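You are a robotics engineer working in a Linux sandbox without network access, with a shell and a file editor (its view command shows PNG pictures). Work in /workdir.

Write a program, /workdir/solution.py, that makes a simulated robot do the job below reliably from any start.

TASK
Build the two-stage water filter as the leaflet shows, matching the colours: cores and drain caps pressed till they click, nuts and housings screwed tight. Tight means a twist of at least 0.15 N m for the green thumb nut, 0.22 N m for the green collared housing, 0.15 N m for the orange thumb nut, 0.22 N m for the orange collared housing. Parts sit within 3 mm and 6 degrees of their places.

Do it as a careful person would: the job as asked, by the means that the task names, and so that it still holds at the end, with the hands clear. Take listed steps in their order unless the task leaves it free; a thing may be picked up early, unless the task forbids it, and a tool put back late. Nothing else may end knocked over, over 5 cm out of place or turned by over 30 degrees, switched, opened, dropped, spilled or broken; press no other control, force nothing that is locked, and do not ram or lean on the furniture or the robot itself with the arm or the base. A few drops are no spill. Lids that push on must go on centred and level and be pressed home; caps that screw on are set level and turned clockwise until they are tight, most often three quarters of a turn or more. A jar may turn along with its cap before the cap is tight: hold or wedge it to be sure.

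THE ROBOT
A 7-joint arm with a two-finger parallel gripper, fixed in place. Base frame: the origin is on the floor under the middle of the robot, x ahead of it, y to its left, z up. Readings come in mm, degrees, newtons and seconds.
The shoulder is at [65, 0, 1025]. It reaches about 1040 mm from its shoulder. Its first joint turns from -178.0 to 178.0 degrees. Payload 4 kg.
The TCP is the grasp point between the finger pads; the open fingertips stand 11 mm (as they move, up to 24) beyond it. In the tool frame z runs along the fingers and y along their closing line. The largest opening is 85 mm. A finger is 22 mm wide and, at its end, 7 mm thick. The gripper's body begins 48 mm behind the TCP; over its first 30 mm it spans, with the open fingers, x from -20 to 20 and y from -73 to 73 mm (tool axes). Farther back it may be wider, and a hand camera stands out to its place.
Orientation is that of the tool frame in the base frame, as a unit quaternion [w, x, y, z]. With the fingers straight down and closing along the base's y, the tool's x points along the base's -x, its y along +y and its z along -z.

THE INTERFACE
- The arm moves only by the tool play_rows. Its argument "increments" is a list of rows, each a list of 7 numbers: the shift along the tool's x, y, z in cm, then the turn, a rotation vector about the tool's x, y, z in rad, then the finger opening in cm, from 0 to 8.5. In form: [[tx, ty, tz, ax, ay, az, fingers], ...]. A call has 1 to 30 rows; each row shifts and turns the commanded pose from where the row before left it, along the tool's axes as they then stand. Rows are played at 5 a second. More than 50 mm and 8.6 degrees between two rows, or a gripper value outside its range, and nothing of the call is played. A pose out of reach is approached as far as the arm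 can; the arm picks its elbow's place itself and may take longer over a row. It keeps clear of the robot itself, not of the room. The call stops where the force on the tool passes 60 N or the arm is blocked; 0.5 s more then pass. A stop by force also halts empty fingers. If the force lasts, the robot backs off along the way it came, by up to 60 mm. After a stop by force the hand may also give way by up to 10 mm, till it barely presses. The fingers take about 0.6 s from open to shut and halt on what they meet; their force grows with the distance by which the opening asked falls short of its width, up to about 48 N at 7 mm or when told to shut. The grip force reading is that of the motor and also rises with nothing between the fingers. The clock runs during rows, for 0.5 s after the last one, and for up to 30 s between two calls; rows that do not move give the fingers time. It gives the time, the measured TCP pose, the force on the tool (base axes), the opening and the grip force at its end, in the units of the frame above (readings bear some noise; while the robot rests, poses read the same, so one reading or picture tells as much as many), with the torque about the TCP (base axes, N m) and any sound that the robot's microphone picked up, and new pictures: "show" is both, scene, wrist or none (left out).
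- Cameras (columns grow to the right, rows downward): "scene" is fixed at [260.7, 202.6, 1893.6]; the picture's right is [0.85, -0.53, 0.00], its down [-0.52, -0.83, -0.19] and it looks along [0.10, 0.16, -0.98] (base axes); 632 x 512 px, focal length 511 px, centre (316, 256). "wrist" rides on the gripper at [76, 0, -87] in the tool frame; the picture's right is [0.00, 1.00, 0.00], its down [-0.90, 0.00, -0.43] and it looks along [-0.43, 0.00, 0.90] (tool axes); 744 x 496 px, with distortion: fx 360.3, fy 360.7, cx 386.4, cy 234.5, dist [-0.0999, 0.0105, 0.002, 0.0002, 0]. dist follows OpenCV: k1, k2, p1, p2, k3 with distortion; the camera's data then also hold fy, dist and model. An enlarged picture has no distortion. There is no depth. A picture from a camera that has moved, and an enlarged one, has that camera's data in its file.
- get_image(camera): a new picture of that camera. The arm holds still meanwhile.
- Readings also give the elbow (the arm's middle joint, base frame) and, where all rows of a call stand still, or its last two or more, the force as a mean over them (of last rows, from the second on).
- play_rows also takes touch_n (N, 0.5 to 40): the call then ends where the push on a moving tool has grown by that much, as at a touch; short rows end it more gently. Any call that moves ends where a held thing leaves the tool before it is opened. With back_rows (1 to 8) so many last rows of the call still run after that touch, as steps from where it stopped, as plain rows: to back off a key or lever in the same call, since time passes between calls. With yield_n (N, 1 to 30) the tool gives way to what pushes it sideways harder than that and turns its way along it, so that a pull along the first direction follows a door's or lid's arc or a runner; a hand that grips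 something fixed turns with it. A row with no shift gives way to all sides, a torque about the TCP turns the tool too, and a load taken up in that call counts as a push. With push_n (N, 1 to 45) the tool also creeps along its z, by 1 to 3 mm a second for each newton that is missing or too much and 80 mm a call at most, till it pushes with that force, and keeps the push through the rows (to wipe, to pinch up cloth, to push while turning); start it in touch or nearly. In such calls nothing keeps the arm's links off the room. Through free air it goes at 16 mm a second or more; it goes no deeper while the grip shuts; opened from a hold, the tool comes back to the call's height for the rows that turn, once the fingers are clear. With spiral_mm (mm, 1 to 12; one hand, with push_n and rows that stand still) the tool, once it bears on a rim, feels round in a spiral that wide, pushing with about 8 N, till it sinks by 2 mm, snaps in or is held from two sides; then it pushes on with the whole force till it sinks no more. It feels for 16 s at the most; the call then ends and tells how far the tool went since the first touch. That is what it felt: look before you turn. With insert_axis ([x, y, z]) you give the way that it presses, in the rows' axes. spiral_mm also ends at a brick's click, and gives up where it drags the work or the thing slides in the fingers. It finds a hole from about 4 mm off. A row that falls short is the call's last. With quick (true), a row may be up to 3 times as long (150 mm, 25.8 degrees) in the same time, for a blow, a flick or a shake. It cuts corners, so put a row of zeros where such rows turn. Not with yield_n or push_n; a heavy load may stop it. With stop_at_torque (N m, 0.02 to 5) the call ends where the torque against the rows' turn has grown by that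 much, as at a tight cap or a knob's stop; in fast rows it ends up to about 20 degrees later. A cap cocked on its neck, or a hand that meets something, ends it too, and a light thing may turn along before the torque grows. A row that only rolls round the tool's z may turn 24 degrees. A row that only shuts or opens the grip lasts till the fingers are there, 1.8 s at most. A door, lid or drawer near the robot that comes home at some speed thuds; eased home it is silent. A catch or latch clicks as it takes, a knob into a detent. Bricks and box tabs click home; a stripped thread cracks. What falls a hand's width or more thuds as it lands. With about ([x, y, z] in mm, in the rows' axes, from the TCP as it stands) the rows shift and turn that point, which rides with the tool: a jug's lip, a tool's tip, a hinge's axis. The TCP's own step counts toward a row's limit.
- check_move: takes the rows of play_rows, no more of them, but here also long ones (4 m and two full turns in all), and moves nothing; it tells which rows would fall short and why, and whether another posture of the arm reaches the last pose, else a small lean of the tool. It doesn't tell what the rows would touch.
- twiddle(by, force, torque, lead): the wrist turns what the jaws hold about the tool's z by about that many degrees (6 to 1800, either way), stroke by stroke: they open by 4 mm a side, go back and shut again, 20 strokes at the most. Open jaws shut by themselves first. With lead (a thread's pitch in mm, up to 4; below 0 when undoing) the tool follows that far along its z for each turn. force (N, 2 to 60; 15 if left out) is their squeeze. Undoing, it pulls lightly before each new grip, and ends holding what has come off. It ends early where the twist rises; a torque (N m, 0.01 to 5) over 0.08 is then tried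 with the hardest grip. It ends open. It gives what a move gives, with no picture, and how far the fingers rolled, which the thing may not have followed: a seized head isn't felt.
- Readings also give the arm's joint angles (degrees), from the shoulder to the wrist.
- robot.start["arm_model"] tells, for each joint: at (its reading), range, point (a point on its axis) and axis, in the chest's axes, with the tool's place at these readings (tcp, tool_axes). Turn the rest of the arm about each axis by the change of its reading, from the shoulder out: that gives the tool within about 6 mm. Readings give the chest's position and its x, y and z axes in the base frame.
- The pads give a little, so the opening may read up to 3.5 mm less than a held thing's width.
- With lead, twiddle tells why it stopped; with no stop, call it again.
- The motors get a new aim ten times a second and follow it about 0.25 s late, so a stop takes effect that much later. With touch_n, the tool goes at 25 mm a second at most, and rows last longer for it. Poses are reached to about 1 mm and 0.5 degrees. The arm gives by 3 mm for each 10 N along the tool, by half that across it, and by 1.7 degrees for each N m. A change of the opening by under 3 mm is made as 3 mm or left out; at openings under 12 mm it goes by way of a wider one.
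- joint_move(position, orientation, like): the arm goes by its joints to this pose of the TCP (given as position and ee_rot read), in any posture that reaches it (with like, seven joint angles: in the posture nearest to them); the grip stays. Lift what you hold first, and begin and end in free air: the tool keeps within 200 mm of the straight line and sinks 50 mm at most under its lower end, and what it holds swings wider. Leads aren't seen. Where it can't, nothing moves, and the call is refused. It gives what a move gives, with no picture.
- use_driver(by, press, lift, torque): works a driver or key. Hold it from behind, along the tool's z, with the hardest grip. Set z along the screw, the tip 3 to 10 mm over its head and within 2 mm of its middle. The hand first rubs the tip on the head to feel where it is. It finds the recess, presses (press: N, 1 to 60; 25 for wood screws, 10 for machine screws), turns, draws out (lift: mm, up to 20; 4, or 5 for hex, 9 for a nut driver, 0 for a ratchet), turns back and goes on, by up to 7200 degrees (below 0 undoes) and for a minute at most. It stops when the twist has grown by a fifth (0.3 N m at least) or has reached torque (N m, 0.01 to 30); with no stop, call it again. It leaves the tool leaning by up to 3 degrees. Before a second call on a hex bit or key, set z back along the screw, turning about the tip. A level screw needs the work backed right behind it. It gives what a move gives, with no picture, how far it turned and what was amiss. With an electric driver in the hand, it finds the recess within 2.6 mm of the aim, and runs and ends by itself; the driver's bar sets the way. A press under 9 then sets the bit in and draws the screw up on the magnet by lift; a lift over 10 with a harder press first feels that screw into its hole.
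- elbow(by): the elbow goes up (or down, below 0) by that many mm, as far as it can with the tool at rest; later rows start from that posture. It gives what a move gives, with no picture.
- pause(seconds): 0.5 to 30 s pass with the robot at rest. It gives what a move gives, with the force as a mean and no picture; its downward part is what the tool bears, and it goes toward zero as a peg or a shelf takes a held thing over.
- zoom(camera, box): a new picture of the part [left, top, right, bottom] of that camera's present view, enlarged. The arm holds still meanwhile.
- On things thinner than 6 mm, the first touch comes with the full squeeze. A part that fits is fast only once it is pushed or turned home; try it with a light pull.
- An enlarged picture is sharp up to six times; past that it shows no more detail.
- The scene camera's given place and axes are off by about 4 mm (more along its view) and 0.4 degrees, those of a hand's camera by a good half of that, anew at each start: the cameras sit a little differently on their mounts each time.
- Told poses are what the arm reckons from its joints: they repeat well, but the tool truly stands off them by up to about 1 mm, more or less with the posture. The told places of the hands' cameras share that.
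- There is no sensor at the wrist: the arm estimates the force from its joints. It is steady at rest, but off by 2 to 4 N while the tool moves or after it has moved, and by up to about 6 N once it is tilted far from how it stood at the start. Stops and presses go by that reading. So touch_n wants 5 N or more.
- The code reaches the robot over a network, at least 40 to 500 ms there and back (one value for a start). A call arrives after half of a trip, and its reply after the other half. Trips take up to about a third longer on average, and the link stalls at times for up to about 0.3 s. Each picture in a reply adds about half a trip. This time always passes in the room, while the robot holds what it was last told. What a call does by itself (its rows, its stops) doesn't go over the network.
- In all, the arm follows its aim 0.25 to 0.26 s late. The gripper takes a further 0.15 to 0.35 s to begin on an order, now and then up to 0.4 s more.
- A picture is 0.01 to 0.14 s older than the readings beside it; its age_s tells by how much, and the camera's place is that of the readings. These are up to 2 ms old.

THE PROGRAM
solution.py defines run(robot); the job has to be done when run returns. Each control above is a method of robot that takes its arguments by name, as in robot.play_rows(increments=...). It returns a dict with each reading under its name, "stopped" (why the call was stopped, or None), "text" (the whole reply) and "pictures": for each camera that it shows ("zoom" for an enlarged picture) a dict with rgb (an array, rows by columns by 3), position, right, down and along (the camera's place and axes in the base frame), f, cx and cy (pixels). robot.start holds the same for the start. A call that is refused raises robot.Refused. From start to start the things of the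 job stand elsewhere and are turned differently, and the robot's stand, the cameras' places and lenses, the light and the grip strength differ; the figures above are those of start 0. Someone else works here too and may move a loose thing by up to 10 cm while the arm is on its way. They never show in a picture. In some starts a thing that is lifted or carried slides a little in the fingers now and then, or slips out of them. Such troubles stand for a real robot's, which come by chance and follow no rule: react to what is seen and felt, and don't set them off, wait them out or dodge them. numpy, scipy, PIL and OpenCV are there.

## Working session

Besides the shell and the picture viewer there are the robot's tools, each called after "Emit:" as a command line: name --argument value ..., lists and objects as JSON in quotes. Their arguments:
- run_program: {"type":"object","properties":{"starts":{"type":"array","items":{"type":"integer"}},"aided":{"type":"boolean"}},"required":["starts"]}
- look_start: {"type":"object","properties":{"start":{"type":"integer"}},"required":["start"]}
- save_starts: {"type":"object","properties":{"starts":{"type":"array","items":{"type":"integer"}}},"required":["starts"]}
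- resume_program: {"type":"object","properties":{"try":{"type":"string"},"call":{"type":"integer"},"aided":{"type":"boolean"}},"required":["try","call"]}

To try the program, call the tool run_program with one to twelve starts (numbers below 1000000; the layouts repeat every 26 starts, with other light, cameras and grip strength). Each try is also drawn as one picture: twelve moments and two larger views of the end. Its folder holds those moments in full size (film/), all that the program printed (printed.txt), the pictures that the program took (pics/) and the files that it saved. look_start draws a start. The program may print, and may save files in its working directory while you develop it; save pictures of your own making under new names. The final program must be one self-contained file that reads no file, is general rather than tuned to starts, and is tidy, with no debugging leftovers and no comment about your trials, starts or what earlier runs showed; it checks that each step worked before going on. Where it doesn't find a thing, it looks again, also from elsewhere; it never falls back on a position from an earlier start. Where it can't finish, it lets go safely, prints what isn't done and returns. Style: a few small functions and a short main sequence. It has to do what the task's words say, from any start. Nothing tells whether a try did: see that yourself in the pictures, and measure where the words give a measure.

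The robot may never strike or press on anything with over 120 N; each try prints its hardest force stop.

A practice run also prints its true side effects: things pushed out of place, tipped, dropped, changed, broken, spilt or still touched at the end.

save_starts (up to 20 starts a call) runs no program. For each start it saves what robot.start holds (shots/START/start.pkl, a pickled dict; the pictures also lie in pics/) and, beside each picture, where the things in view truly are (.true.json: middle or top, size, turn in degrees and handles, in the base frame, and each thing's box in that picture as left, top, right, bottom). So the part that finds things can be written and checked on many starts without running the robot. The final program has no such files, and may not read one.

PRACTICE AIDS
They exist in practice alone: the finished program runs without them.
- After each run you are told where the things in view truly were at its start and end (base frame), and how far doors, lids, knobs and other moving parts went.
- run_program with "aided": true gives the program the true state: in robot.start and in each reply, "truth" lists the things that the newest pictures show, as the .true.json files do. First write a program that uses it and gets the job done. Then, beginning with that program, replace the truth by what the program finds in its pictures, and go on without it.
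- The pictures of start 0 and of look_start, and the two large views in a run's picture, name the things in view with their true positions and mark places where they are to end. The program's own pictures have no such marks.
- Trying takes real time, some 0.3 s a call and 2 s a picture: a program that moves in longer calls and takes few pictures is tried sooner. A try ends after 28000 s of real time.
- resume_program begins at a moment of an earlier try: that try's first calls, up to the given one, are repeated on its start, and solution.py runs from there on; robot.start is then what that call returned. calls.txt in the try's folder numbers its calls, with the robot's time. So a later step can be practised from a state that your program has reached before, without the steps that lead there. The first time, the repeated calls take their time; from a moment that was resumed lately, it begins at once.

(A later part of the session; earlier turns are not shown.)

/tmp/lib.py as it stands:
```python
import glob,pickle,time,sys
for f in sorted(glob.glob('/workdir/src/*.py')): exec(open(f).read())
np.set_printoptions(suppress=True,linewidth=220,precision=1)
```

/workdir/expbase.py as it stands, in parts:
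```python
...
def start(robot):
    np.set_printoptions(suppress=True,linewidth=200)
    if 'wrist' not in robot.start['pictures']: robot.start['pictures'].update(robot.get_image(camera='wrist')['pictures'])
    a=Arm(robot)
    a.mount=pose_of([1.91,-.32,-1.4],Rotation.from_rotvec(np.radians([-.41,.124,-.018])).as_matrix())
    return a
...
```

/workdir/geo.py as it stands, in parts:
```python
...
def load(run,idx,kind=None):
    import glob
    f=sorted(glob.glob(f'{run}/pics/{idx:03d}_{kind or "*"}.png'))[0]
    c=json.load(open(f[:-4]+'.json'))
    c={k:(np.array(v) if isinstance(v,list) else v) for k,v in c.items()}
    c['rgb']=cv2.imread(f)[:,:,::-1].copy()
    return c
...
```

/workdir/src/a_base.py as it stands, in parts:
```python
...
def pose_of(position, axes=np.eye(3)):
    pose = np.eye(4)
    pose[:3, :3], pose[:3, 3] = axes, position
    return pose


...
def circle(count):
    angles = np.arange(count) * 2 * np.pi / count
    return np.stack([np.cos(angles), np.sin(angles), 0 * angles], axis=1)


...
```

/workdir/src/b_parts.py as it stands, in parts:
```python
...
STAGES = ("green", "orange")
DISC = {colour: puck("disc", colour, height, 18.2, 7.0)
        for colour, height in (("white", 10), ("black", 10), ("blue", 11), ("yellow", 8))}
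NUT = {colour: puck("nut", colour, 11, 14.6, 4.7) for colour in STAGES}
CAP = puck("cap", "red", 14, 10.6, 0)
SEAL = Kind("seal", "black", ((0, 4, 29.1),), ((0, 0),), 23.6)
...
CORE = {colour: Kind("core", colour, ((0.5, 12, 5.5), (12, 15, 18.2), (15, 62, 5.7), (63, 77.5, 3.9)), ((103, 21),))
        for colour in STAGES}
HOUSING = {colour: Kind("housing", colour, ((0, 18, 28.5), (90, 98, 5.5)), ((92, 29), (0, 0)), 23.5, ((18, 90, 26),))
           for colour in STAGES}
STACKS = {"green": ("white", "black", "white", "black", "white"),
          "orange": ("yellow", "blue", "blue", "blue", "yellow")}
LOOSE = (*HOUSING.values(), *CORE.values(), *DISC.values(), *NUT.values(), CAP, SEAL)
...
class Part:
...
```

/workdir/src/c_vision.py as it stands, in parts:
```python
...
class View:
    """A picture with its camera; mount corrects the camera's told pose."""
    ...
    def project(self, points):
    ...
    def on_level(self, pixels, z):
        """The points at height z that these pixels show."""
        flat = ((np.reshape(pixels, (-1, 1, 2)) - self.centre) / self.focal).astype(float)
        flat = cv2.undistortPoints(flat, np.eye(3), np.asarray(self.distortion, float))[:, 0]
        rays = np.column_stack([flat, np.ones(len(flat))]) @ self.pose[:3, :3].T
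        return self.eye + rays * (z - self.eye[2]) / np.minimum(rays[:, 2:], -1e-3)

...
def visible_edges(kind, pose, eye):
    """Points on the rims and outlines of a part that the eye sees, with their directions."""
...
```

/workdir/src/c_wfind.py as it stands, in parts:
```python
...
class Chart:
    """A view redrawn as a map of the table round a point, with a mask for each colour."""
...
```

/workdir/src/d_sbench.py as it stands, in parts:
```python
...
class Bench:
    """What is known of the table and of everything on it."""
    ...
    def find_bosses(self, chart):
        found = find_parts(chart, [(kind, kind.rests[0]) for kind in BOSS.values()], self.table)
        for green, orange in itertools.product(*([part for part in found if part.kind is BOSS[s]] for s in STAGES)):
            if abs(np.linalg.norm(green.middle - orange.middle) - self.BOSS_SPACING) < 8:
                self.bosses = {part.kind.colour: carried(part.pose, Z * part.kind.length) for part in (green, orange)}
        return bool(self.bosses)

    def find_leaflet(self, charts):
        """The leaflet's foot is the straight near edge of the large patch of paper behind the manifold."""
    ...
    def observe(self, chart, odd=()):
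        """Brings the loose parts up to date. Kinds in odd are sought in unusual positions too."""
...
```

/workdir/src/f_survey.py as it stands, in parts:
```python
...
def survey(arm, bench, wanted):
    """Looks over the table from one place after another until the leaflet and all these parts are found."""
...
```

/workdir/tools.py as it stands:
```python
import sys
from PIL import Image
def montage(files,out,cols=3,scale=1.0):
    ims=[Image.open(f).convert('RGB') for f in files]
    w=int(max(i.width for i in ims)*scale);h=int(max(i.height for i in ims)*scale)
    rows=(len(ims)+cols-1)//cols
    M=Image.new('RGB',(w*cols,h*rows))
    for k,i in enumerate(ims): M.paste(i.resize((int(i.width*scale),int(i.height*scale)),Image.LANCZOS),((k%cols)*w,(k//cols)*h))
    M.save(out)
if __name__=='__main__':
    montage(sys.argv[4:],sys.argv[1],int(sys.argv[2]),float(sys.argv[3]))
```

```bash
cd /workdir; cut -c1-200 runs/017_start0/log.txt | sed -n '1,200p' | grep -v 'boss' | cut -c1-175; python3 tools.py /tmp/m.png 4 0.6 runs/017_start0/fit_01[3-8].jpg runs/017_start5/fit_01[3-8].jpg
```

```text
 > find_manifold
    1 play 3  t 1.2 [101.4, 447.7, 1090.5] F [-1.1, 0.6, -1.6] gap 85.1 0.0 q [84 19  0 76  0 86 95]  
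    2 join 0  t 6.8 [356.5, 364.2, 1090.2] F [-1.1, 0.5, 0.1] gap 85.1 0.1 q [ 57   3   7 102  -1  47   1]  
 > calibrate
    4 play 14  t 10.8 [482.8, 417.1, 949.7] F [0.1, -0.1, -0.8] gap 85.1 0.0 q [48 43  8 61 -6 77  4]  
    6 play 20  t 15.8 [483.0, 417.4, 950.4] F [-0.4, -0.8, -0.6] gap 85.1 0.1 q [ 37  44 -16  60  12  77 103]  
    8 play 7  t 18.2 [482.7, 417.5, 874.7] F [-0.8, -1.2, 0.0] gap 85.1 0.0 q [ 37  48 -16  67  13  66 102]  
    10 play 20  t 23.2 [483.3, 417.5, 875.2] F [-1.1, 0.1, -0.5] gap 85.1 0.1 q [50 47 11 68 -9 66  6]  
    12 play 20  t 28.2 [482.9, 417.5, 875.3] F [0.1, 0.5, -0.3] gap 85.1 0.0 q [ 62  50  37  68 -30  70 -91]  
    14 play 7  t 30.5 [483.0, 417.9, 950.5] F [-0.1, 0.3, -0.1] gap 85.1 0.0 q [ 62  46  38  61 -27  80 -94]  
    16 play 20  t 36.8 [445.8, 454.6, 849.8] F [-0.7, -0.5, -1.4] gap 14.4 0.0 q [55 49 11 69 -9 63  1]  
    17 play 23 {'touch_n': 7} t 40.7 [445.6, 455.1, 824.3] F [-0.1, -0.2, 0.4] gap 14.4 0.1 q [ 56  51  12  70 -11  60   2] stopped in row 16: TOUCH 
    18 play 4  t 42.1 [446.0, 455.1, 864.7] F [-0.7, -1.1, -0.5] gap 14.4 0.1 q [ 56  48  12  68 -10  65   1]  
{'green': array([448.3, 451.4, 800. ]), 'orange': array([522.9, 376.2, 800. ])} [ 2.1  0.1 -1.1] [-3.1  0.6 -0.2]
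 > survey
    19 play 15  t 46.6 [397.6, 326.3, 1089.8] F [-1.0, -0.2, 0.4] gap 85.1 0.1 q [ 56   2  13 103  -2  47   2]  
    21 play 12  t 50.0 [502.1, 161.6, 1089.3] F [0.2, -0.8, -0.2] gap 85.1 0.0 q [ 42   2  23 103  -2  46   3]  
    23 play 19  t 54.8 [235.2, 435.5, 1089.6] F [-1.6, 0.9, 1.2] gap 85.1 0.1 q [ 64   3  -4 102   0  47   0]  
20
== saved survey call 24 t 54.8
 > approach black seal
    25 play 21  t 65.0 [605.7, 241.1, 846.2] F [-0.7, -0.4, -1.9] gap 85.1 0.0 q [28 49  8 69 -7 63 21]  
 > sight
      fit 13 black seal [605.8 242.3 758. ] tilt 0.0 moved [-0.1 -0.   0. ] 0.0deg share 1.00
 < approach merit 5.9 ylr [40.  0. -0.] held [-0.   0.  17.8] cpu 1.6
 > tip_seal
    28 play 3  t 68.1 [607.7, 242.5, 820.8] F [-0.5, 0.6, -0.8] gap 69.2 0.0 q [28 51  8 69 -7 60 21]  
    29 play 2  t 69.1 [606.2, 242.2, 821.0] F [-0.1, -0.4, -1.4] gap 69.2 0.1 q [28 51  8 70 -7 59 20]  
    30 play 10 {'touch_n': 8} t 71.8 [606.3, 242.5, 775.8] F [-0.9, -1.3, -0.4] gap 69.2 0.2 q [28 54  8 72 -7 54 21]  
    31 play 2  t 73.2 [606.2, 242.4, 775.6] F [-0.9, -1.3, -0.4] gap 56.8 23.6 q [28 54  8 72 -7 54 21]  
    32 play 7  t 75.7 [610.8, 237.4, 779.6] F [-1.1, 0.4, -0.5] gap 54.3 13.2 q [ 22  56   3  68 -11  59  26]  
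    33 play 2  t 77.2 [610.8, 237.4, 779.6] F [-1.1, 0.3, -0.5] gap 69.2 0.0 q [ 22  56   3  68 -11  59  26]  
    34 play 5  t 78.8 [610.5, 236.4, 849.9] F [-1.0, -0.2, -0.4] gap 69.2 0.1 q [ 21  51   3  65 -10  67  25]  
      fit 14 black seal [609.8 237.5 758.1] tilt 11.6 moved [ 1.  -1.2 -1.5] 4.6deg share 1.00
 > pinch_seal
    36 play 4  t 81.0 [595.0, 256.5, 797.9] F [-1.4, -0.5, -1.4] gap 19.9 0.1 q [30 52  8 72 -8 56 18]  
    37 play 2  t 82.0 [594.1, 256.9, 797.1] F [-1.3, 0.8, -0.7] gap 19.9 0.1 q [30 52  8 72 -8 56 18]  
    38 play 12 {'touch_n': 6} t 84.7 [594.7, 257.2, 785.2] F [-0.7, -0.6, -0.5] gap 19.9 0.1 q [30 53  8 72 -8 55 18] stopped in row 10: TOUCH 
    39 play 2  t 85.7 [594.8, 257.2, 785.2] F [-0.5, -0.5, -0.9] gap 19.9 0.0 q [30 53  8 72 -8 55 18]  
    40 play 2  t 87.2 [594.8, 257.2, 785.3] F [-0.1, -0.4, -1.1] gap 7.6 47.7 q [30 53  8 72 -8 55 18]  
    41 play 5  t 88.8 [594.3, 257.5, 810.6] F [0.1, -0.7, -0.2] gap 7.6 47.7 q [30 51  8 71 -7 58 18]  
 < pinch_seal merit -100.0 ylr [38.9 -0.  -0.1] held [-0.1 25.  24.4] cpu 0.0
 > drop_seal green
    42 play 13  t 92.1 [432.8, 471.3, 847.7] F [-0.3, 0.1, -0.5] gap 7.6 47.5 q [55 49  8 67 -6 64 -9]  
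      fit 15 black seal [448.2 451.2 823.5] tilt 3.4 moved [-0.2 -0.5  0.1] 3.6deg share 0.99
    44 play 2  t 93.4 [434.0, 469.9, 830.2] F [-1.2, 0.0, 0.0] gap 7.6 48.1 q [53 48  6 74 -9 55 -6]  
    45 play 2  t 94.4 [433.4, 469.0, 831.7] F [-0.7, 0.0, -0.3] gap 7.6 47.4 q [ 54  48   7  74 -10  55  -5]  
    46 play 6 {'touch_n': 6} t 96.5 [433.4, 468.6, 825.1] F [-1.4, 0.1, 0.3] gap 7.6 47.8 q [ 53  48   7  74 -10  54  -5] stopped in row 6: TOUCH 
    47 play 2  t 97.5 [432.6, 469.2, 826.1] F [-1.1, 0.1, -0.3] gap 7.6 47.8 q [ 54  48   7  74 -10  54  -5]  
    48 play 2  t 98.9 [432.7, 469.2, 826.2] F [-1.2, 0.1, -0.1] gap 16.3 0.1 q [ 54  48   7  74 -10  54  -5]  
    49 play 5  t 100.5 [433.4, 469.0, 895.8] F [-0.9, -0.2, -0.3] gap 16.3 0.1 q [54 44  7 70 -9 64 -6]  
    50 play 2  t 102.4 [433.3, 469.1, 895.7] F [-0.9, -0.1, -0.3] gap 85.1 0.1 q [54 44  7 70 -9 64 -6]  
      fit 16 black seal [447.6 450.5 789.7] tilt 4.0 moved [-0.7 -0.9  5.7] 4.0deg share 0.89
   TRUE housing seal [447.0, 451.0, 791.0] 8 [783.0, 798.0]
   TRUE housing seal [677.0, 185.0, 760.0] 0 [758.0, 762.0]
== saved sealgreen call 52 t 102.4
 > approach black seal
    53 play 16  t 106.7 [677.4, 183.8, 845.7] F [-0.7, -1.7, 0.2] gap 85.1 0.0 q [21 56 10 54 -9 71 18]  
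 > sight
      fit 17 black seal [677.3 184.7 758. ] tilt 0.0 moved [ 0.  -0.1  0. ] 0.0deg share 1.00
 < approach merit 5.2 ylr [80. -0. -0.] held [ 0.   0.  17.8] cpu 1.3
 > tip_seal
    56 play 12  t 111.8 [677.1, 184.5, 820.4] F [-0.7, -0.4, -0.3] gap 69.2 0.1 q [16 58 -1 55  1 68 63]  
    57 play 2  t 112.8 [677.2, 184.6, 820.6] F [-0.8, -0.4, -0.4] gap 69.2 0.0 q [16 58 -1 55  1 68 63]  
    58 play 10 {'touch_n': 8} t 115.5 [676.8, 184.9, 774.8] F [-1.2, -0.8, -1.0] gap 69.2 0.0 q [16 61 -1 57  2 62 62]  
    59 play 2  t 116.9 [677.2, 184.9, 775.6] F [-1.1, -0.8, -0.7] gap 58.0 28.2 q [16 61 -1 57  2 62 62]  
    60 play 7  t 119.0 [683.6, 183.2, 778.2] F [-1.0, -0.4, -0.7] gap 56.8 23.1 q [14 67 -3 42  0 77 65] stopped in row 7: the held thing left the tool; the commanded pose is 
 ! tip_seal the arm stopped in row 7: the held thing left the tool; the commanded pose is now the measured one
the arm stopped in row 7: the held thing left the tool; the commanded pose is now the measured one
```

View /tmp/m.png

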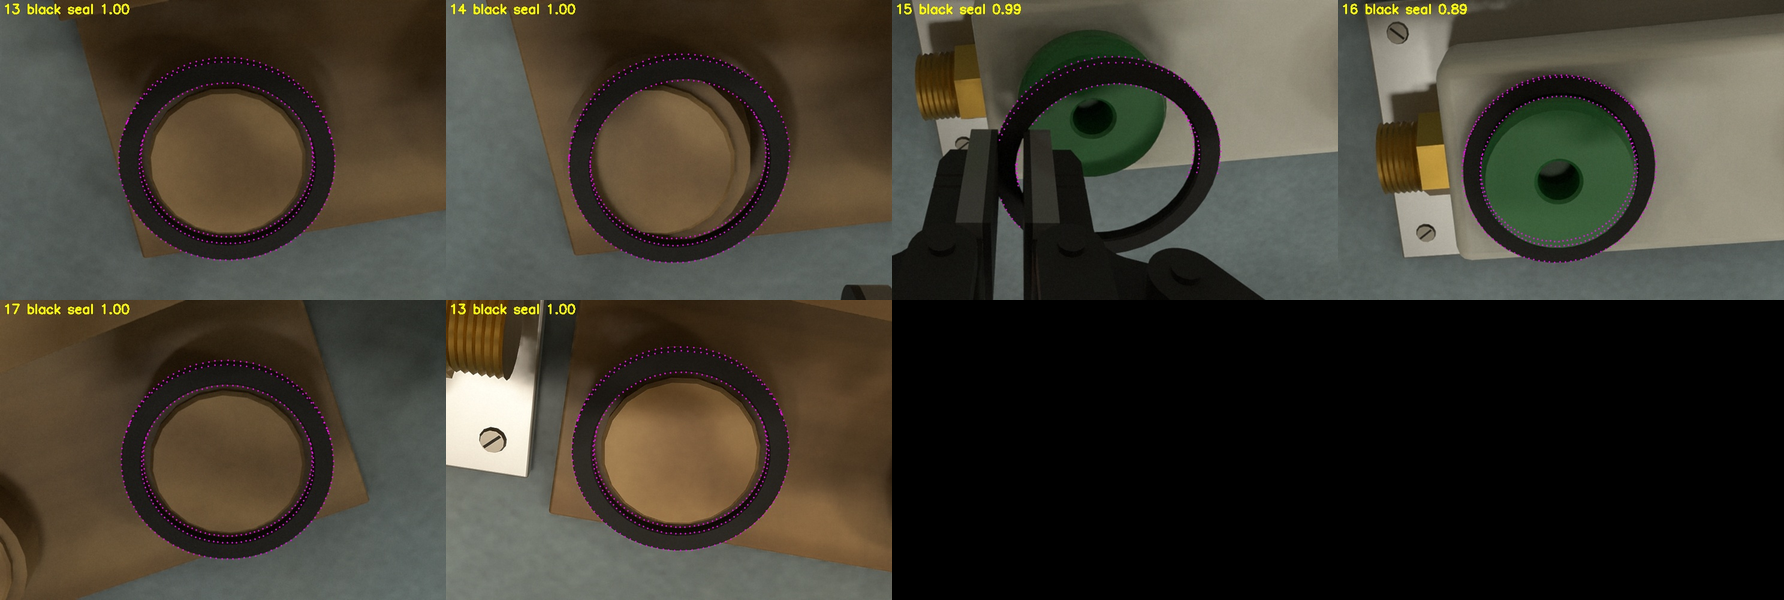

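```bash
cd /workdir; ls src; tail -12 runs/017_start5/log.txt | cut -c1-175; python3 - <<'E'
import pickle,numpy as np
np.set_printoptions(suppress=True,precision=1)
d=pickle.load(open('runs/017_start5/state_survey.pkl','rb'))[0]
for n,p in sorted(d['loose'],key=lambda x:x[0]): print(n,p[:3,3],end='; ')
E
```

```text
a_base.py
b_parts.py
c_vision.py
c_wfind.py
d_reach.py
d_sbench.py
e_arm.py
f_survey.py
g_plan.py
h_handle.py
i_seal.py
    39 play 13  t 104.2 [455.3, 95.8, 845.6] F [0.3, -0.2, 0.7] gap 85.3 0.1 q [ 27  29  19 111 -13  42   9]  
 > sight
      fit 13 black seal [455.7  94.1 758. ] tilt 0.0 moved [ 0.2 -0.   0.2] 0.0deg share 1.00
 < approach merit 6.0 ylr [10.  0. -0.] held [ 0.   0.  17.8] cpu 2.7
 > tip_seal
    42 play 3  t 108.0 [455.1, 93.3, 820.4] F [-1.1, -0.4, 0.6] gap 69.2 0.0 q [ 26  32  19 113 -16  38  12]  
    43 play 2  t 109.2 [456.1, 93.9, 820.8] F [-0.8, -1.0, 0.2] gap 69.2 0.0 q [ 26  32  19 112 -16  38  12]  
    44 play 10 {'touch_n': 8} t 112.0 [455.3, 93.9, 775.3] F [-0.8, -0.3, 0.3] gap 69.2 0.2 q [ 24  38  16 114 -18  30  14]  
    45 play 2  t 113.6 [455.3, 94.0, 775.6] F [-0.8, -0.5, 0.3] gap 56.4 23.3 q [ 24  38  16 114 -18  30  14]  
    46 play 7  t 115.4 [457.1, 87.4, 779.2] F [-0.5, 0.0, -0.4] gap 53.3 6.6 q [ 12  37   8 114 -23  32  24] stopped in row 7: the held thing left the tool; the commanded pose
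 ! tip_seal the arm stopped in row 7: the held thing left the tool; the commanded pose is now the measured one
the arm stopped in row 7: the held thing left the tool; the commanded pose is now the measured one
black disc [421.5 586.3 739.9]; black disc [620.6 642.2 739.9]; black seal [453.    5.  757.9]; black seal [455.7  96.9 757.9]; blue disc [636.2 374.1 739.9]; blue disc [441.1 510.9 739.9]; blue disc [329.4 381.1 739.9]; green core [708.4   6.8 760.9]; green housing [404.1 -89.  768.9]; green nut [335.3  88.9 739.9]; orange core [324.1 267.6 760.9]; orange housing [599.   66.3 768.9]; orange housing [602.7  84.3 768.9]; orange nut [350.3 -18.  739.9]; red cap [600.9 474.6 739.9]; red cap [324.1 323.7 739.9]; white disc [600.2 254.2 739.9]; white disc [596.9 565.2 739.9]; white disc [362.4 491.9 739.9]; yellow disc [523.6 450.6 739.9]; yellow disc [495.1 601.6 739.9]; 
```

```bash
cd /workdir; head -44 runs/017_start5/log.txt | cut -c1-150; ls runs/017_start5/pics | head -30; cat runs/017_start5/pics/003_wrist.json | tr -d '\n ' | cut -c1-600
```

```text
 > find_manifold
    1 play 2  t 1.1 [415.8, 195.2, 1096.3] F [0.2, 0.2, -0.3] gap 85.3 0.0 q [  5  15 -31  82   8  85 144]  
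    2 join 0  t 9.3 [459.3, 247.4, 1090.4] F [0.5, -0.1, -0.1] gap 85.3 0.1 q [ 25   3  -7 102   1  47   0]  
 > calibrate
    4 play 13  t 13.5 [484.9, 255.0, 949.4] F [0.3, -1.0, 0.0] gap 85.3 0.0 q [31 30  0 85  0 65  1]  
      fit 1 green boss [484.4 305.4 782.2] tilt 0.0 moved [-0.1 -2.1 -1.8] 0.0deg share 0.96
      fit 2 orange boss [483.5 200.  779.8] tilt 0.0 moved [-1.  -3.2 -4.2] 0.0deg share 0.90
    6 play 20  t 18.9 [485.3, 255.3, 949.5] F [0.1, 1.5, -0.5] gap 85.3 0.2 q [ 14  33 -27  84  15  67  97]  
      fit 3 green boss [482.5 304.4 781.2] tilt 0.0 moved [-1.9 -3.1 -2.8] 0.0deg share 0.97
      fit 4 orange boss [482.7 198.8 779.9] tilt 0.0 moved [-1.7 -4.5 -4.1] 0.0deg share 0.86
    8 play 7  t 21.7 [484.6, 255.9, 874.2] F [-0.7, -0.6, 0.8] gap 85.3 0.0 q [ 15  38 -25  91  18  56  94]  
      fit 5 green boss [483.1 304.3 780. ] tilt 0.0 moved [-1.4 -3.2 -4. ] 0.0deg share 0.90
      fit 6 orange boss [483.2 198.5 779.7] tilt 0.0 moved [-1.3 -4.8 -4.3] 0.0deg share 0.89
    10 play 20  t 27.0 [484.7, 255.4, 875.1] F [0.4, 0.7, 0.6] gap 85.3 0.1 q [33 35  4 91 -3 54  3]  
      fit 7 green boss [484.6 304.9 780.6] tilt 0.0 moved [ 0.1 -2.6 -3.4] 0.0deg share 0.88
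      fit 8 orange boss [484.  199.3 779.6] tilt 0.0 moved [-0.5 -4.  -4.4] 0.0deg share 0.83
    12 play 20  t 32.4 [484.8, 255.7, 874.7] F [0.0, -0.4, 0.6] gap 85.3 0.1 q [ 51  38  32  92 -23  57 -90]  
      fit 9 green boss [485.1 304.7 780.4] tilt 0.0 moved [ 0.7 -2.8 -3.6] 0.0deg share 0.94
      fit 10 orange boss [485.2 198.6 782.1] tilt 0.0 moved [ 0.7 -4.6 -1.9] 0.0deg share 1.00
    14 play 7  t 35.2 [484.9, 255.1, 949.9] F [-0.6, 0.3, -0.8] gap 85.3 0.0 q [ 53  32  36  86 -20  68 -93]  
      fit 11 green boss [485.4 304.9 780.4] tilt 0.0 moved [ 0.9 -2.6 -3.6] 0.0deg share 0.92
      fit 12 orange boss [485.5 198.9 783.4] tilt 0.0 moved [ 1.  -4.3 -0.6] 0.0deg share 1.00
    16 play 20  t 41.6 [485.4, 307.5, 849.7] F [-1.1, 0.4, 0.1] gap 14.8 0.0 q [39 40  6 86 -5 54 -1]  
    17 play 23 {'touch_n': 7} t 45.7 [484.8, 307.8, 824.2] F [-1.4, 0.1, 0.0] gap 14.8 0.0 q [39 42  5 88 -5 50 -1] stopped in row 16: TOUCH 
    18 play 4  t 47.2 [485.2, 308.1, 864.4] F [-0.3, 0.8, -0.4] gap 14.8 0.1 q [39 39  5 86 -4 56 -2]  
{'green': array([484.1, 304.8, 799.9]), 'orange': array([484.1, 198.9, 799.9])} [ 0.2  1.7 -3.9] [-0.7  2.   0.2]
 > survey
    19 play 14  t 51.7 [464.1, 239.5, 1090.0] F [0.3, 0.9, 0.3] gap 85.3 0.1 q [ 36   3   6 102  -1  47   1]  
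    21 play 12  t 55.5 [527.6, 54.8, 1089.9] F [1.0, -0.5, 1.0] gap 85.3 0.1 q [ 22   2  16 103  -2  46   2]  
    23 play 19  t 60.7 [331.8, 383.1, 1089.8] F [-1.5, -0.7, -0.5] gap 85.3 0.0 q [ 46   3  -9 102   1  47   0]  
    25 play 12  t 68.8 [152.5, 459.6, 1090.0] F [0.6, -0.9, -0.3] gap 85.3 0.0 q [ 57   4 -22 102   2  47  -1]  
    27 play 11  t 73.1 [231.8, 304.6, 1090.5] F [0.3, 0.4, -0.4] gap 85.3 0.1 q [ 52 -14  -5 117  -4  49   5]  
    29 play 14  t 78.5 [362.6, 178.0, 1090.5] F [0.6, 0.8, -0.1] gap 85.3 0.1 q [ 37 -14   5 117   2  49  -2]  
    31 play 14  t 84.2 [412.5, 3.4, 1090.5] F [0.4, -0.1, 1.1] gap 85.3 0.0 q [ 24 -15  18 117   8  50  -9]  
    33 play 11  t 89.2 [508.9, -139.3, 1090.2] F [0.5, -0.1, 2.2] gap 85.3 0.0 q [ 14   2  33 103  -2  47   2]  
    35 play 10  t 93.6 [658.3, -45.0, 1089.2] F [0.5, 0.0, 0.5] gap 85.3 0.0 q [ 15  21  28  81 -15  53  11]  
    37 play 12  t 98.1 [628.7, 192.4, 1089.0] F [0.4, -0.5, 0.7] gap 85.3 0.2 q [ 32  21  19  80 -10  52   7]  
21
== saved survey call 38 t 98.1
 > approach black seal
    39 play 13  t 104.2 [455.3, 95.8, 845.6] F [0.3, -0.2, 0.7] gap 85.3 0.1 q [ 27  29  19 111 -13  42   9]  
 > sight
      fit 13 black seal [455.7  94.1 758. ] tilt 0.0 moved [ 0.2 -0.   0.2] 0.0deg share 1.00
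 < approach merit 6.0 ylr [10.  0. -0.] held [ 0.   0.  17.8] cpu 2.7
000_scene.json
000_scene.png
000_wrist.json
000_wrist.png
004_wrist.json
004_wrist.png
006_zoom.json
006_zoom.png
009_zoom.json
009_zoom.png
011_zoom.json
011_zoom.png
014_zoom.json
014_zoom.png
017_zoom.json
017_zoom.png
019_zoom.json
019_zoom.png
026_wrist.json
026_wrist.png
029_wrist.json
029_wrist.png
032_wrist.json
032_wrist.png
035_wrist.json
035_wrist.png
037_wrist.json
037_wrist.png
040_wrist.json
040_wrist.pngcat: runs/017_start5/pics/003_wrist.json: No such file or directory
```

```bash
cd /workdir; python3 tools.py /tmp/m.png 3 0.85 runs/017_start5/fit_00[1278].jpg runs/017_start5/fit_01[02].jpg; cat runs/017_start5/pics/006_zoom.json | tr -d '\n ' | cut -c1-500; echo; cat runs/017_start5/pics/026_wrist.json | tr -d '\n ' | cut -c1-500; echo;  cat runs/017_start0/pics/026_wrist.json | tr -d '\n ' | cut -c1-500; grep boss runs/017_start0/log.txt | cut -c1-120
```

```text
{"position":[549.4,294.3,1037.1],"right":[0.5172,-0.8558,-0.0054],"down":[-0.7721,-0.4694,0.4285],"along":[-0.3692,-0.2175,-0.9036],"f":927.5,"cx":393.8,"cy":395.7,"age_s":0.047}

{"position":[486.4,254.0,1202.6],"right":[0.5133,-0.8583,0.0009],"down":[-0.8574,-0.5128,-0.0431],"along":[0.0374,0.0214,-0.9991],"f":360.3,"cx":386.4,"cy":234.5,"fy":360.7,"dist":[-0.0999,0.0105,0.002,0.0002,0],"model":"radial","age_s":0.04}

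{"position":[417.1,344.4,1202.3],"right":[0.6992,-0.715,-0.0019],"down":[-0.7142,-0.6984,-0.0459],"along":[0.0315,0.0335,-0.9989],"f":360.3,"cx":386.4,"cy":234.5,"fy":360.7,"dist":[-0.0999,0.0105,0.002,0.0002,0],"model":"radial","age_s":0.052}
      fit 1 green boss [447.7 453.6 782.9] tilt 0.0 moved [ 2.   0.1 -1.1] 0.0deg share 0.92
      fit 2 orange boss [521.9 379.  783. ] tilt 0.0 moved [ 2.3 -0.1 -1. ] 0.0deg share 0.99
      fit 3 green boss [446.1 449.4 784.6] tilt 0.0 moved [ 0.4 -4.1  0.6] 0.0deg share 1.00
      fit 4 orange boss [521.2 374.1 781.6] tilt 0.0 moved [ 1.6 -5.  -2.4] 0.0deg share 0.91
      fit 5 green boss [446.6 449.6 783.6] tilt 0.0 moved [ 1.  -4.  -0.4] 0.0deg share 1.00
      fit 6 orange boss [521.9 374.  781.9] tilt 0.0 moved [ 2.3 -5.  -2.1] 0.0deg share 0.92
      fit 7 green boss [447.2 453.4 782.3] tilt 0.0 moved [ 1.6 -0.2 -1.7] 0.0deg share 0.85
      fit 8 orange boss [521.7 378.4 782.4] tilt 0.0 moved [ 2.1 -0.7 -1.6] 0.0deg share 0.87
      fit 9 green boss [450.7 452.1 782.2] tilt 0.0 moved [ 5.  -1.5 -1.8] 0.0deg share 0.92
      fit 10 orange boss [525.2 376.4 784. ] tilt 0.0 moved [ 5.6 -2.7  0. ] 0.0deg share 1.00
      fit 11 green boss [450.6 451.9 781.7] tilt 0.0 moved [ 4.9 -1.7 -2.3] 0.0deg share 0.89
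      fit 12 orange boss [525.  376.2 784.6] tilt 0.0 moved [ 5.4 -2.9  0.6] 0.0deg share 1.00
```

View /tmp/m.png

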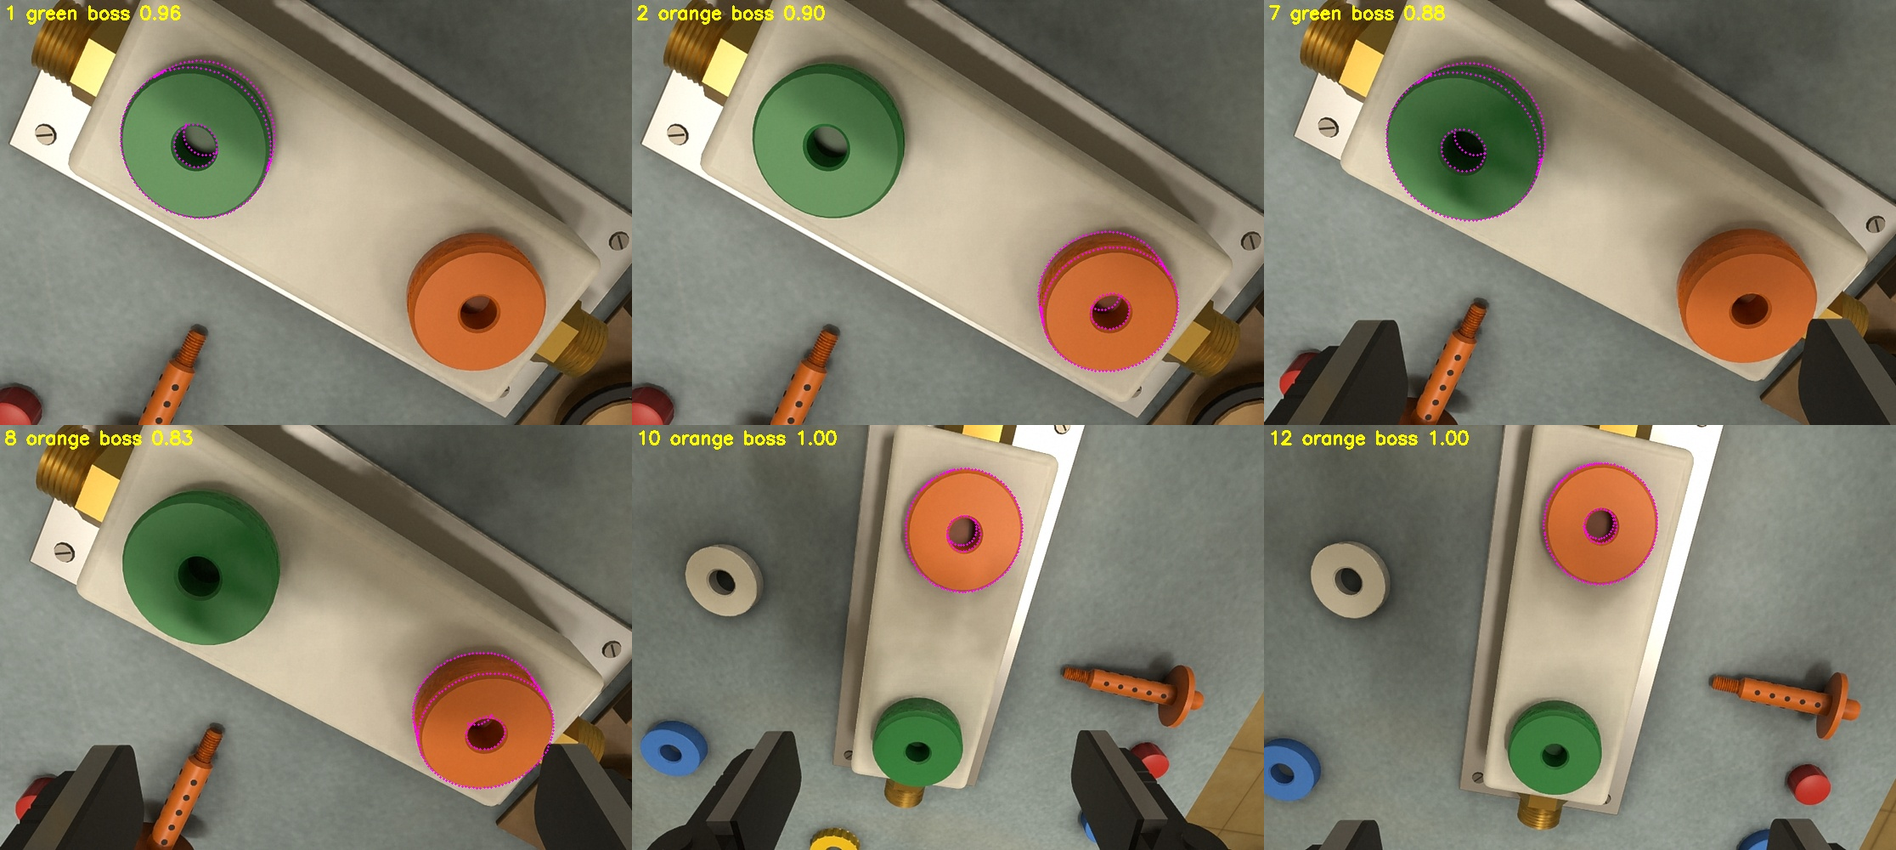

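```bash
cd /workdir; cat > /tmp/c.py <<'E'
exec(open('/tmp/lib.py').read())
np.set_printoptions(precision=2)
NAME={'housing seal':'black seal','white felt pad':'white disc','black carbon disc':'black disc','yellow strainer disc':'yellow disc','blue softener ring':'blue disc','green thumb nut':'green nut','red drain cap':'red cap'}
for s in (0,1,2,3,4,5):
    O=pickle.load(open(f'runs/016_start{s}/survey.pkl','rb')); O=[O[1],O[0],O[2]]
    V=[View(o['pic'],hand=(o['pose'],o['gap'])) for o in O]
    C=[Chart(v,v.on_level(v.centre,745)[0]) for v in V]
    b=Bench(740); any(b.find_bosses(c) for c in C); b.find_leaflet(C)
    D=[]
    for o,v,c in zip(O,V,C):
        for p in b.observe(c):
            T=[t for t in o['truth'] if NAME.get(t['name'])==p.kind.name and np.linalg.norm(p.middle-t['centre'])<15]
            if T: D.append((o['pic'],v.project(p.middle),np.array(T[0]['centre'])))
    def res(x):
        M=pose_of(x[:3],Rotation.from_rotvec(np.radians(x[3:6])).as_matrix())
        return np.concatenate([x[:3]*.1]+[View(dict(pic,f=pic['f']*(1+x[6]/100),fy=pic['fy']*(1+x[6]/100)),M).project(t)-px for pic,px,t in D])
    r=optimize.least_squares(res,np.zeros(7)); print(s,len(D),r.x,'rms px %.2f'%r.fun.std(),'sd',np.sqrt(np.diag(np.linalg.inv(r.jac.T@r.jac)))*r.fun.std())
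E
python3 /tmp/c.py; python3 - <<'E'
import pickle
for s in range(0,13,3):
    d=pickle.load(open(f'/workdir/shots/{s}/start.pkl','rb')); p=d['pictures']['wrist']; print(s,{k:p[k] for k in ('f','fy','cx','cy','dist')})
E
```

```text
0 30 [ 0.78  1.32  0.4  -0.1   0.2  -0.24 -0.12] rms px 0.37 sd [0.46 0.85 2.48 0.1  0.04 0.02 0.48]
1 29 [-0.64 -2.59 -3.33  0.25  0.17 -0.18  0.6 ] rms px 0.38 sd [0.5  1.35 2.78 0.17 0.05 0.02 0.57]
2 29 [ 0.37 -1.29  0.13 -0.3  -0.1  -0.12  0.7 ] rms px 0.40 sd [0.46 1.42 2.78 0.17 0.05 0.02 0.55]
3 26 [-2.42  0.14 -0.91  0.43  0.03 -0.41  0.42] rms px 0.30 sd [0.37 0.87 2.2  0.11 0.04 0.02 0.43]
4 25 [ 2.24 -0.84 -0.44  0.01  0.02 -0.19  0.25] rms px 0.32 sd [0.41 1.05 2.29 0.13 0.04 0.02 0.45]
5 27 [ 0.2   0.73 -1.57 -0.2   0.57  0.06 -0.32] rms px 0.30 sd [0.35 0.56 1.89 0.06 0.03 0.02 0.36]
0 {'f': 360.3, 'fy': 360.7, 'cx': 386.4, 'cy': 234.5, 'dist': array([-0.0999,  0.0105,  0.002 ,  0.0002,  0.    ])}
3 {'f': 360.3, 'fy': 360.7, 'cx': 386.4, 'cy': 234.5, 'dist': array([-0.0999,  0.0105,  0.002 ,  0.0002,  0.    ])}
6 {'f': 360.3, 'fy': 360.7, 'cx': 386.4, 'cy': 234.5, 'dist': array([-0.0999,  0.0105,  0.002 ,  0.0002,  0.    ])}
9 {'f': 360.3, 'fy': 360.7, 'cx': 386.4, 'cy': 234.5, 'dist': array([-0.0999,  0.0105,  0.002 ,  0.0002,  0.    ])}
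12 {'f': 360.3, 'fy': 360.7, 'cx': 386.4, 'cy': 234.5, 'dist': array([-0.0999,  0.0105,  0.002 ,  0.0002,  0.    ])}
```

```bash
cd /workdir; cat >> /tmp/lib.py <<'E'
import json
def load(run,tag):
    d,mount,shoulder,cam,wide,_=pickle.load(open(f'{run}/state_{tag}.pkl','rb'))
    K={k.name:k for k in LOOSE}; P=lambda L:[Part(K[n],p) for n,p in L]
    b=Bench(740); vars(b).update(d,loose=P(d['loose']),built={s:P(L) for s,L in d['built'].items()})
    def view(f,gap=85):
        pic=json.load(open(f[:-4]+'.json')); pic={k:np.array(v) if isinstance(v,list) else v for k,v in pic.items()}; pic['rgb']=cv2.imread(f)[:,:,::-1].copy()
        return View(pic,mount,(View(pic).told@np.linalg.inv(cam),gap))
    return b,view
E
cat > /tmp/o.py <<'E'
exec(open('/tmp/lib.py').read())
run=sys.argv[1]; b,view=load(run,'survey'); b.loose=[]; b.stand=[]
ALL=[SEAL,SEAL,*CORE.values(),*(DISC[c] for s in STAGES for c in STACKS[s]),*NUT.values(),*HOUSING.values(),CAP,CAP]
ims=[]
for f in sorted(glob.glob(run+'/pics/*_wrist.png'))[2:2+int(sys.argv[2])]:
    v=view(f); F=b.observe(Chart(v,v.on_level(v.centre,745)[0]))
    print(f[-13:],len(F),bool(b.stand),[k.name for k in Counter(ALL)-Counter(p.kind for p in b.loose)],[k.name for k in Counter(p.kind for p in b.loose)-Counter(ALL)])
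    im=v.rgb[:,:,::-1].copy()
    for p in F:
        for u,w in v.project(visible_edges(p.kind,p.pose,v.eye)[0][::2]): cv2.circle(im,(int(u),int(w)),0,(255,0,255),-1)
    ims.append(im)
ims+=[ims[0]*0]*(-len(ims)%3)
cv2.imwrite('/tmp/m.png',cv2.resize(np.vstack([np.hstack(ims[k:k+3]) for k in range(0,len(ims),3)]),None,fx=.8,fy=.8,interpolation=cv2.INTER_AREA))
E
python3 /tmp/o.py runs/017_start5 9
```

```text
026_wrist.png 13 False ['black seal', 'blue disc', 'green nut', 'orange nut', 'green housing', 'red cap'] []
029_wrist.png 10 True ['blue disc', 'green nut', 'orange nut', 'green housing', 'red cap'] ['orange housing']
032_wrist.png 12 True ['green nut', 'orange nut', 'green housing'] ['orange housing']
035_wrist.png 9 True ['green nut', 'orange nut', 'green housing'] ['orange housing']
037_wrist.png 11 True ['green nut', 'orange nut', 'green housing'] ['orange housing']
040_wrist.png 14 True ['orange nut', 'green housing'] ['orange housing']
043_wrist.png 12 True ['white disc', 'green housing'] ['orange housing']
046_wrist.png 6 True ['white disc'] ['orange housing']
048_wrist.png 3 True ['white disc'] ['orange housing']
```

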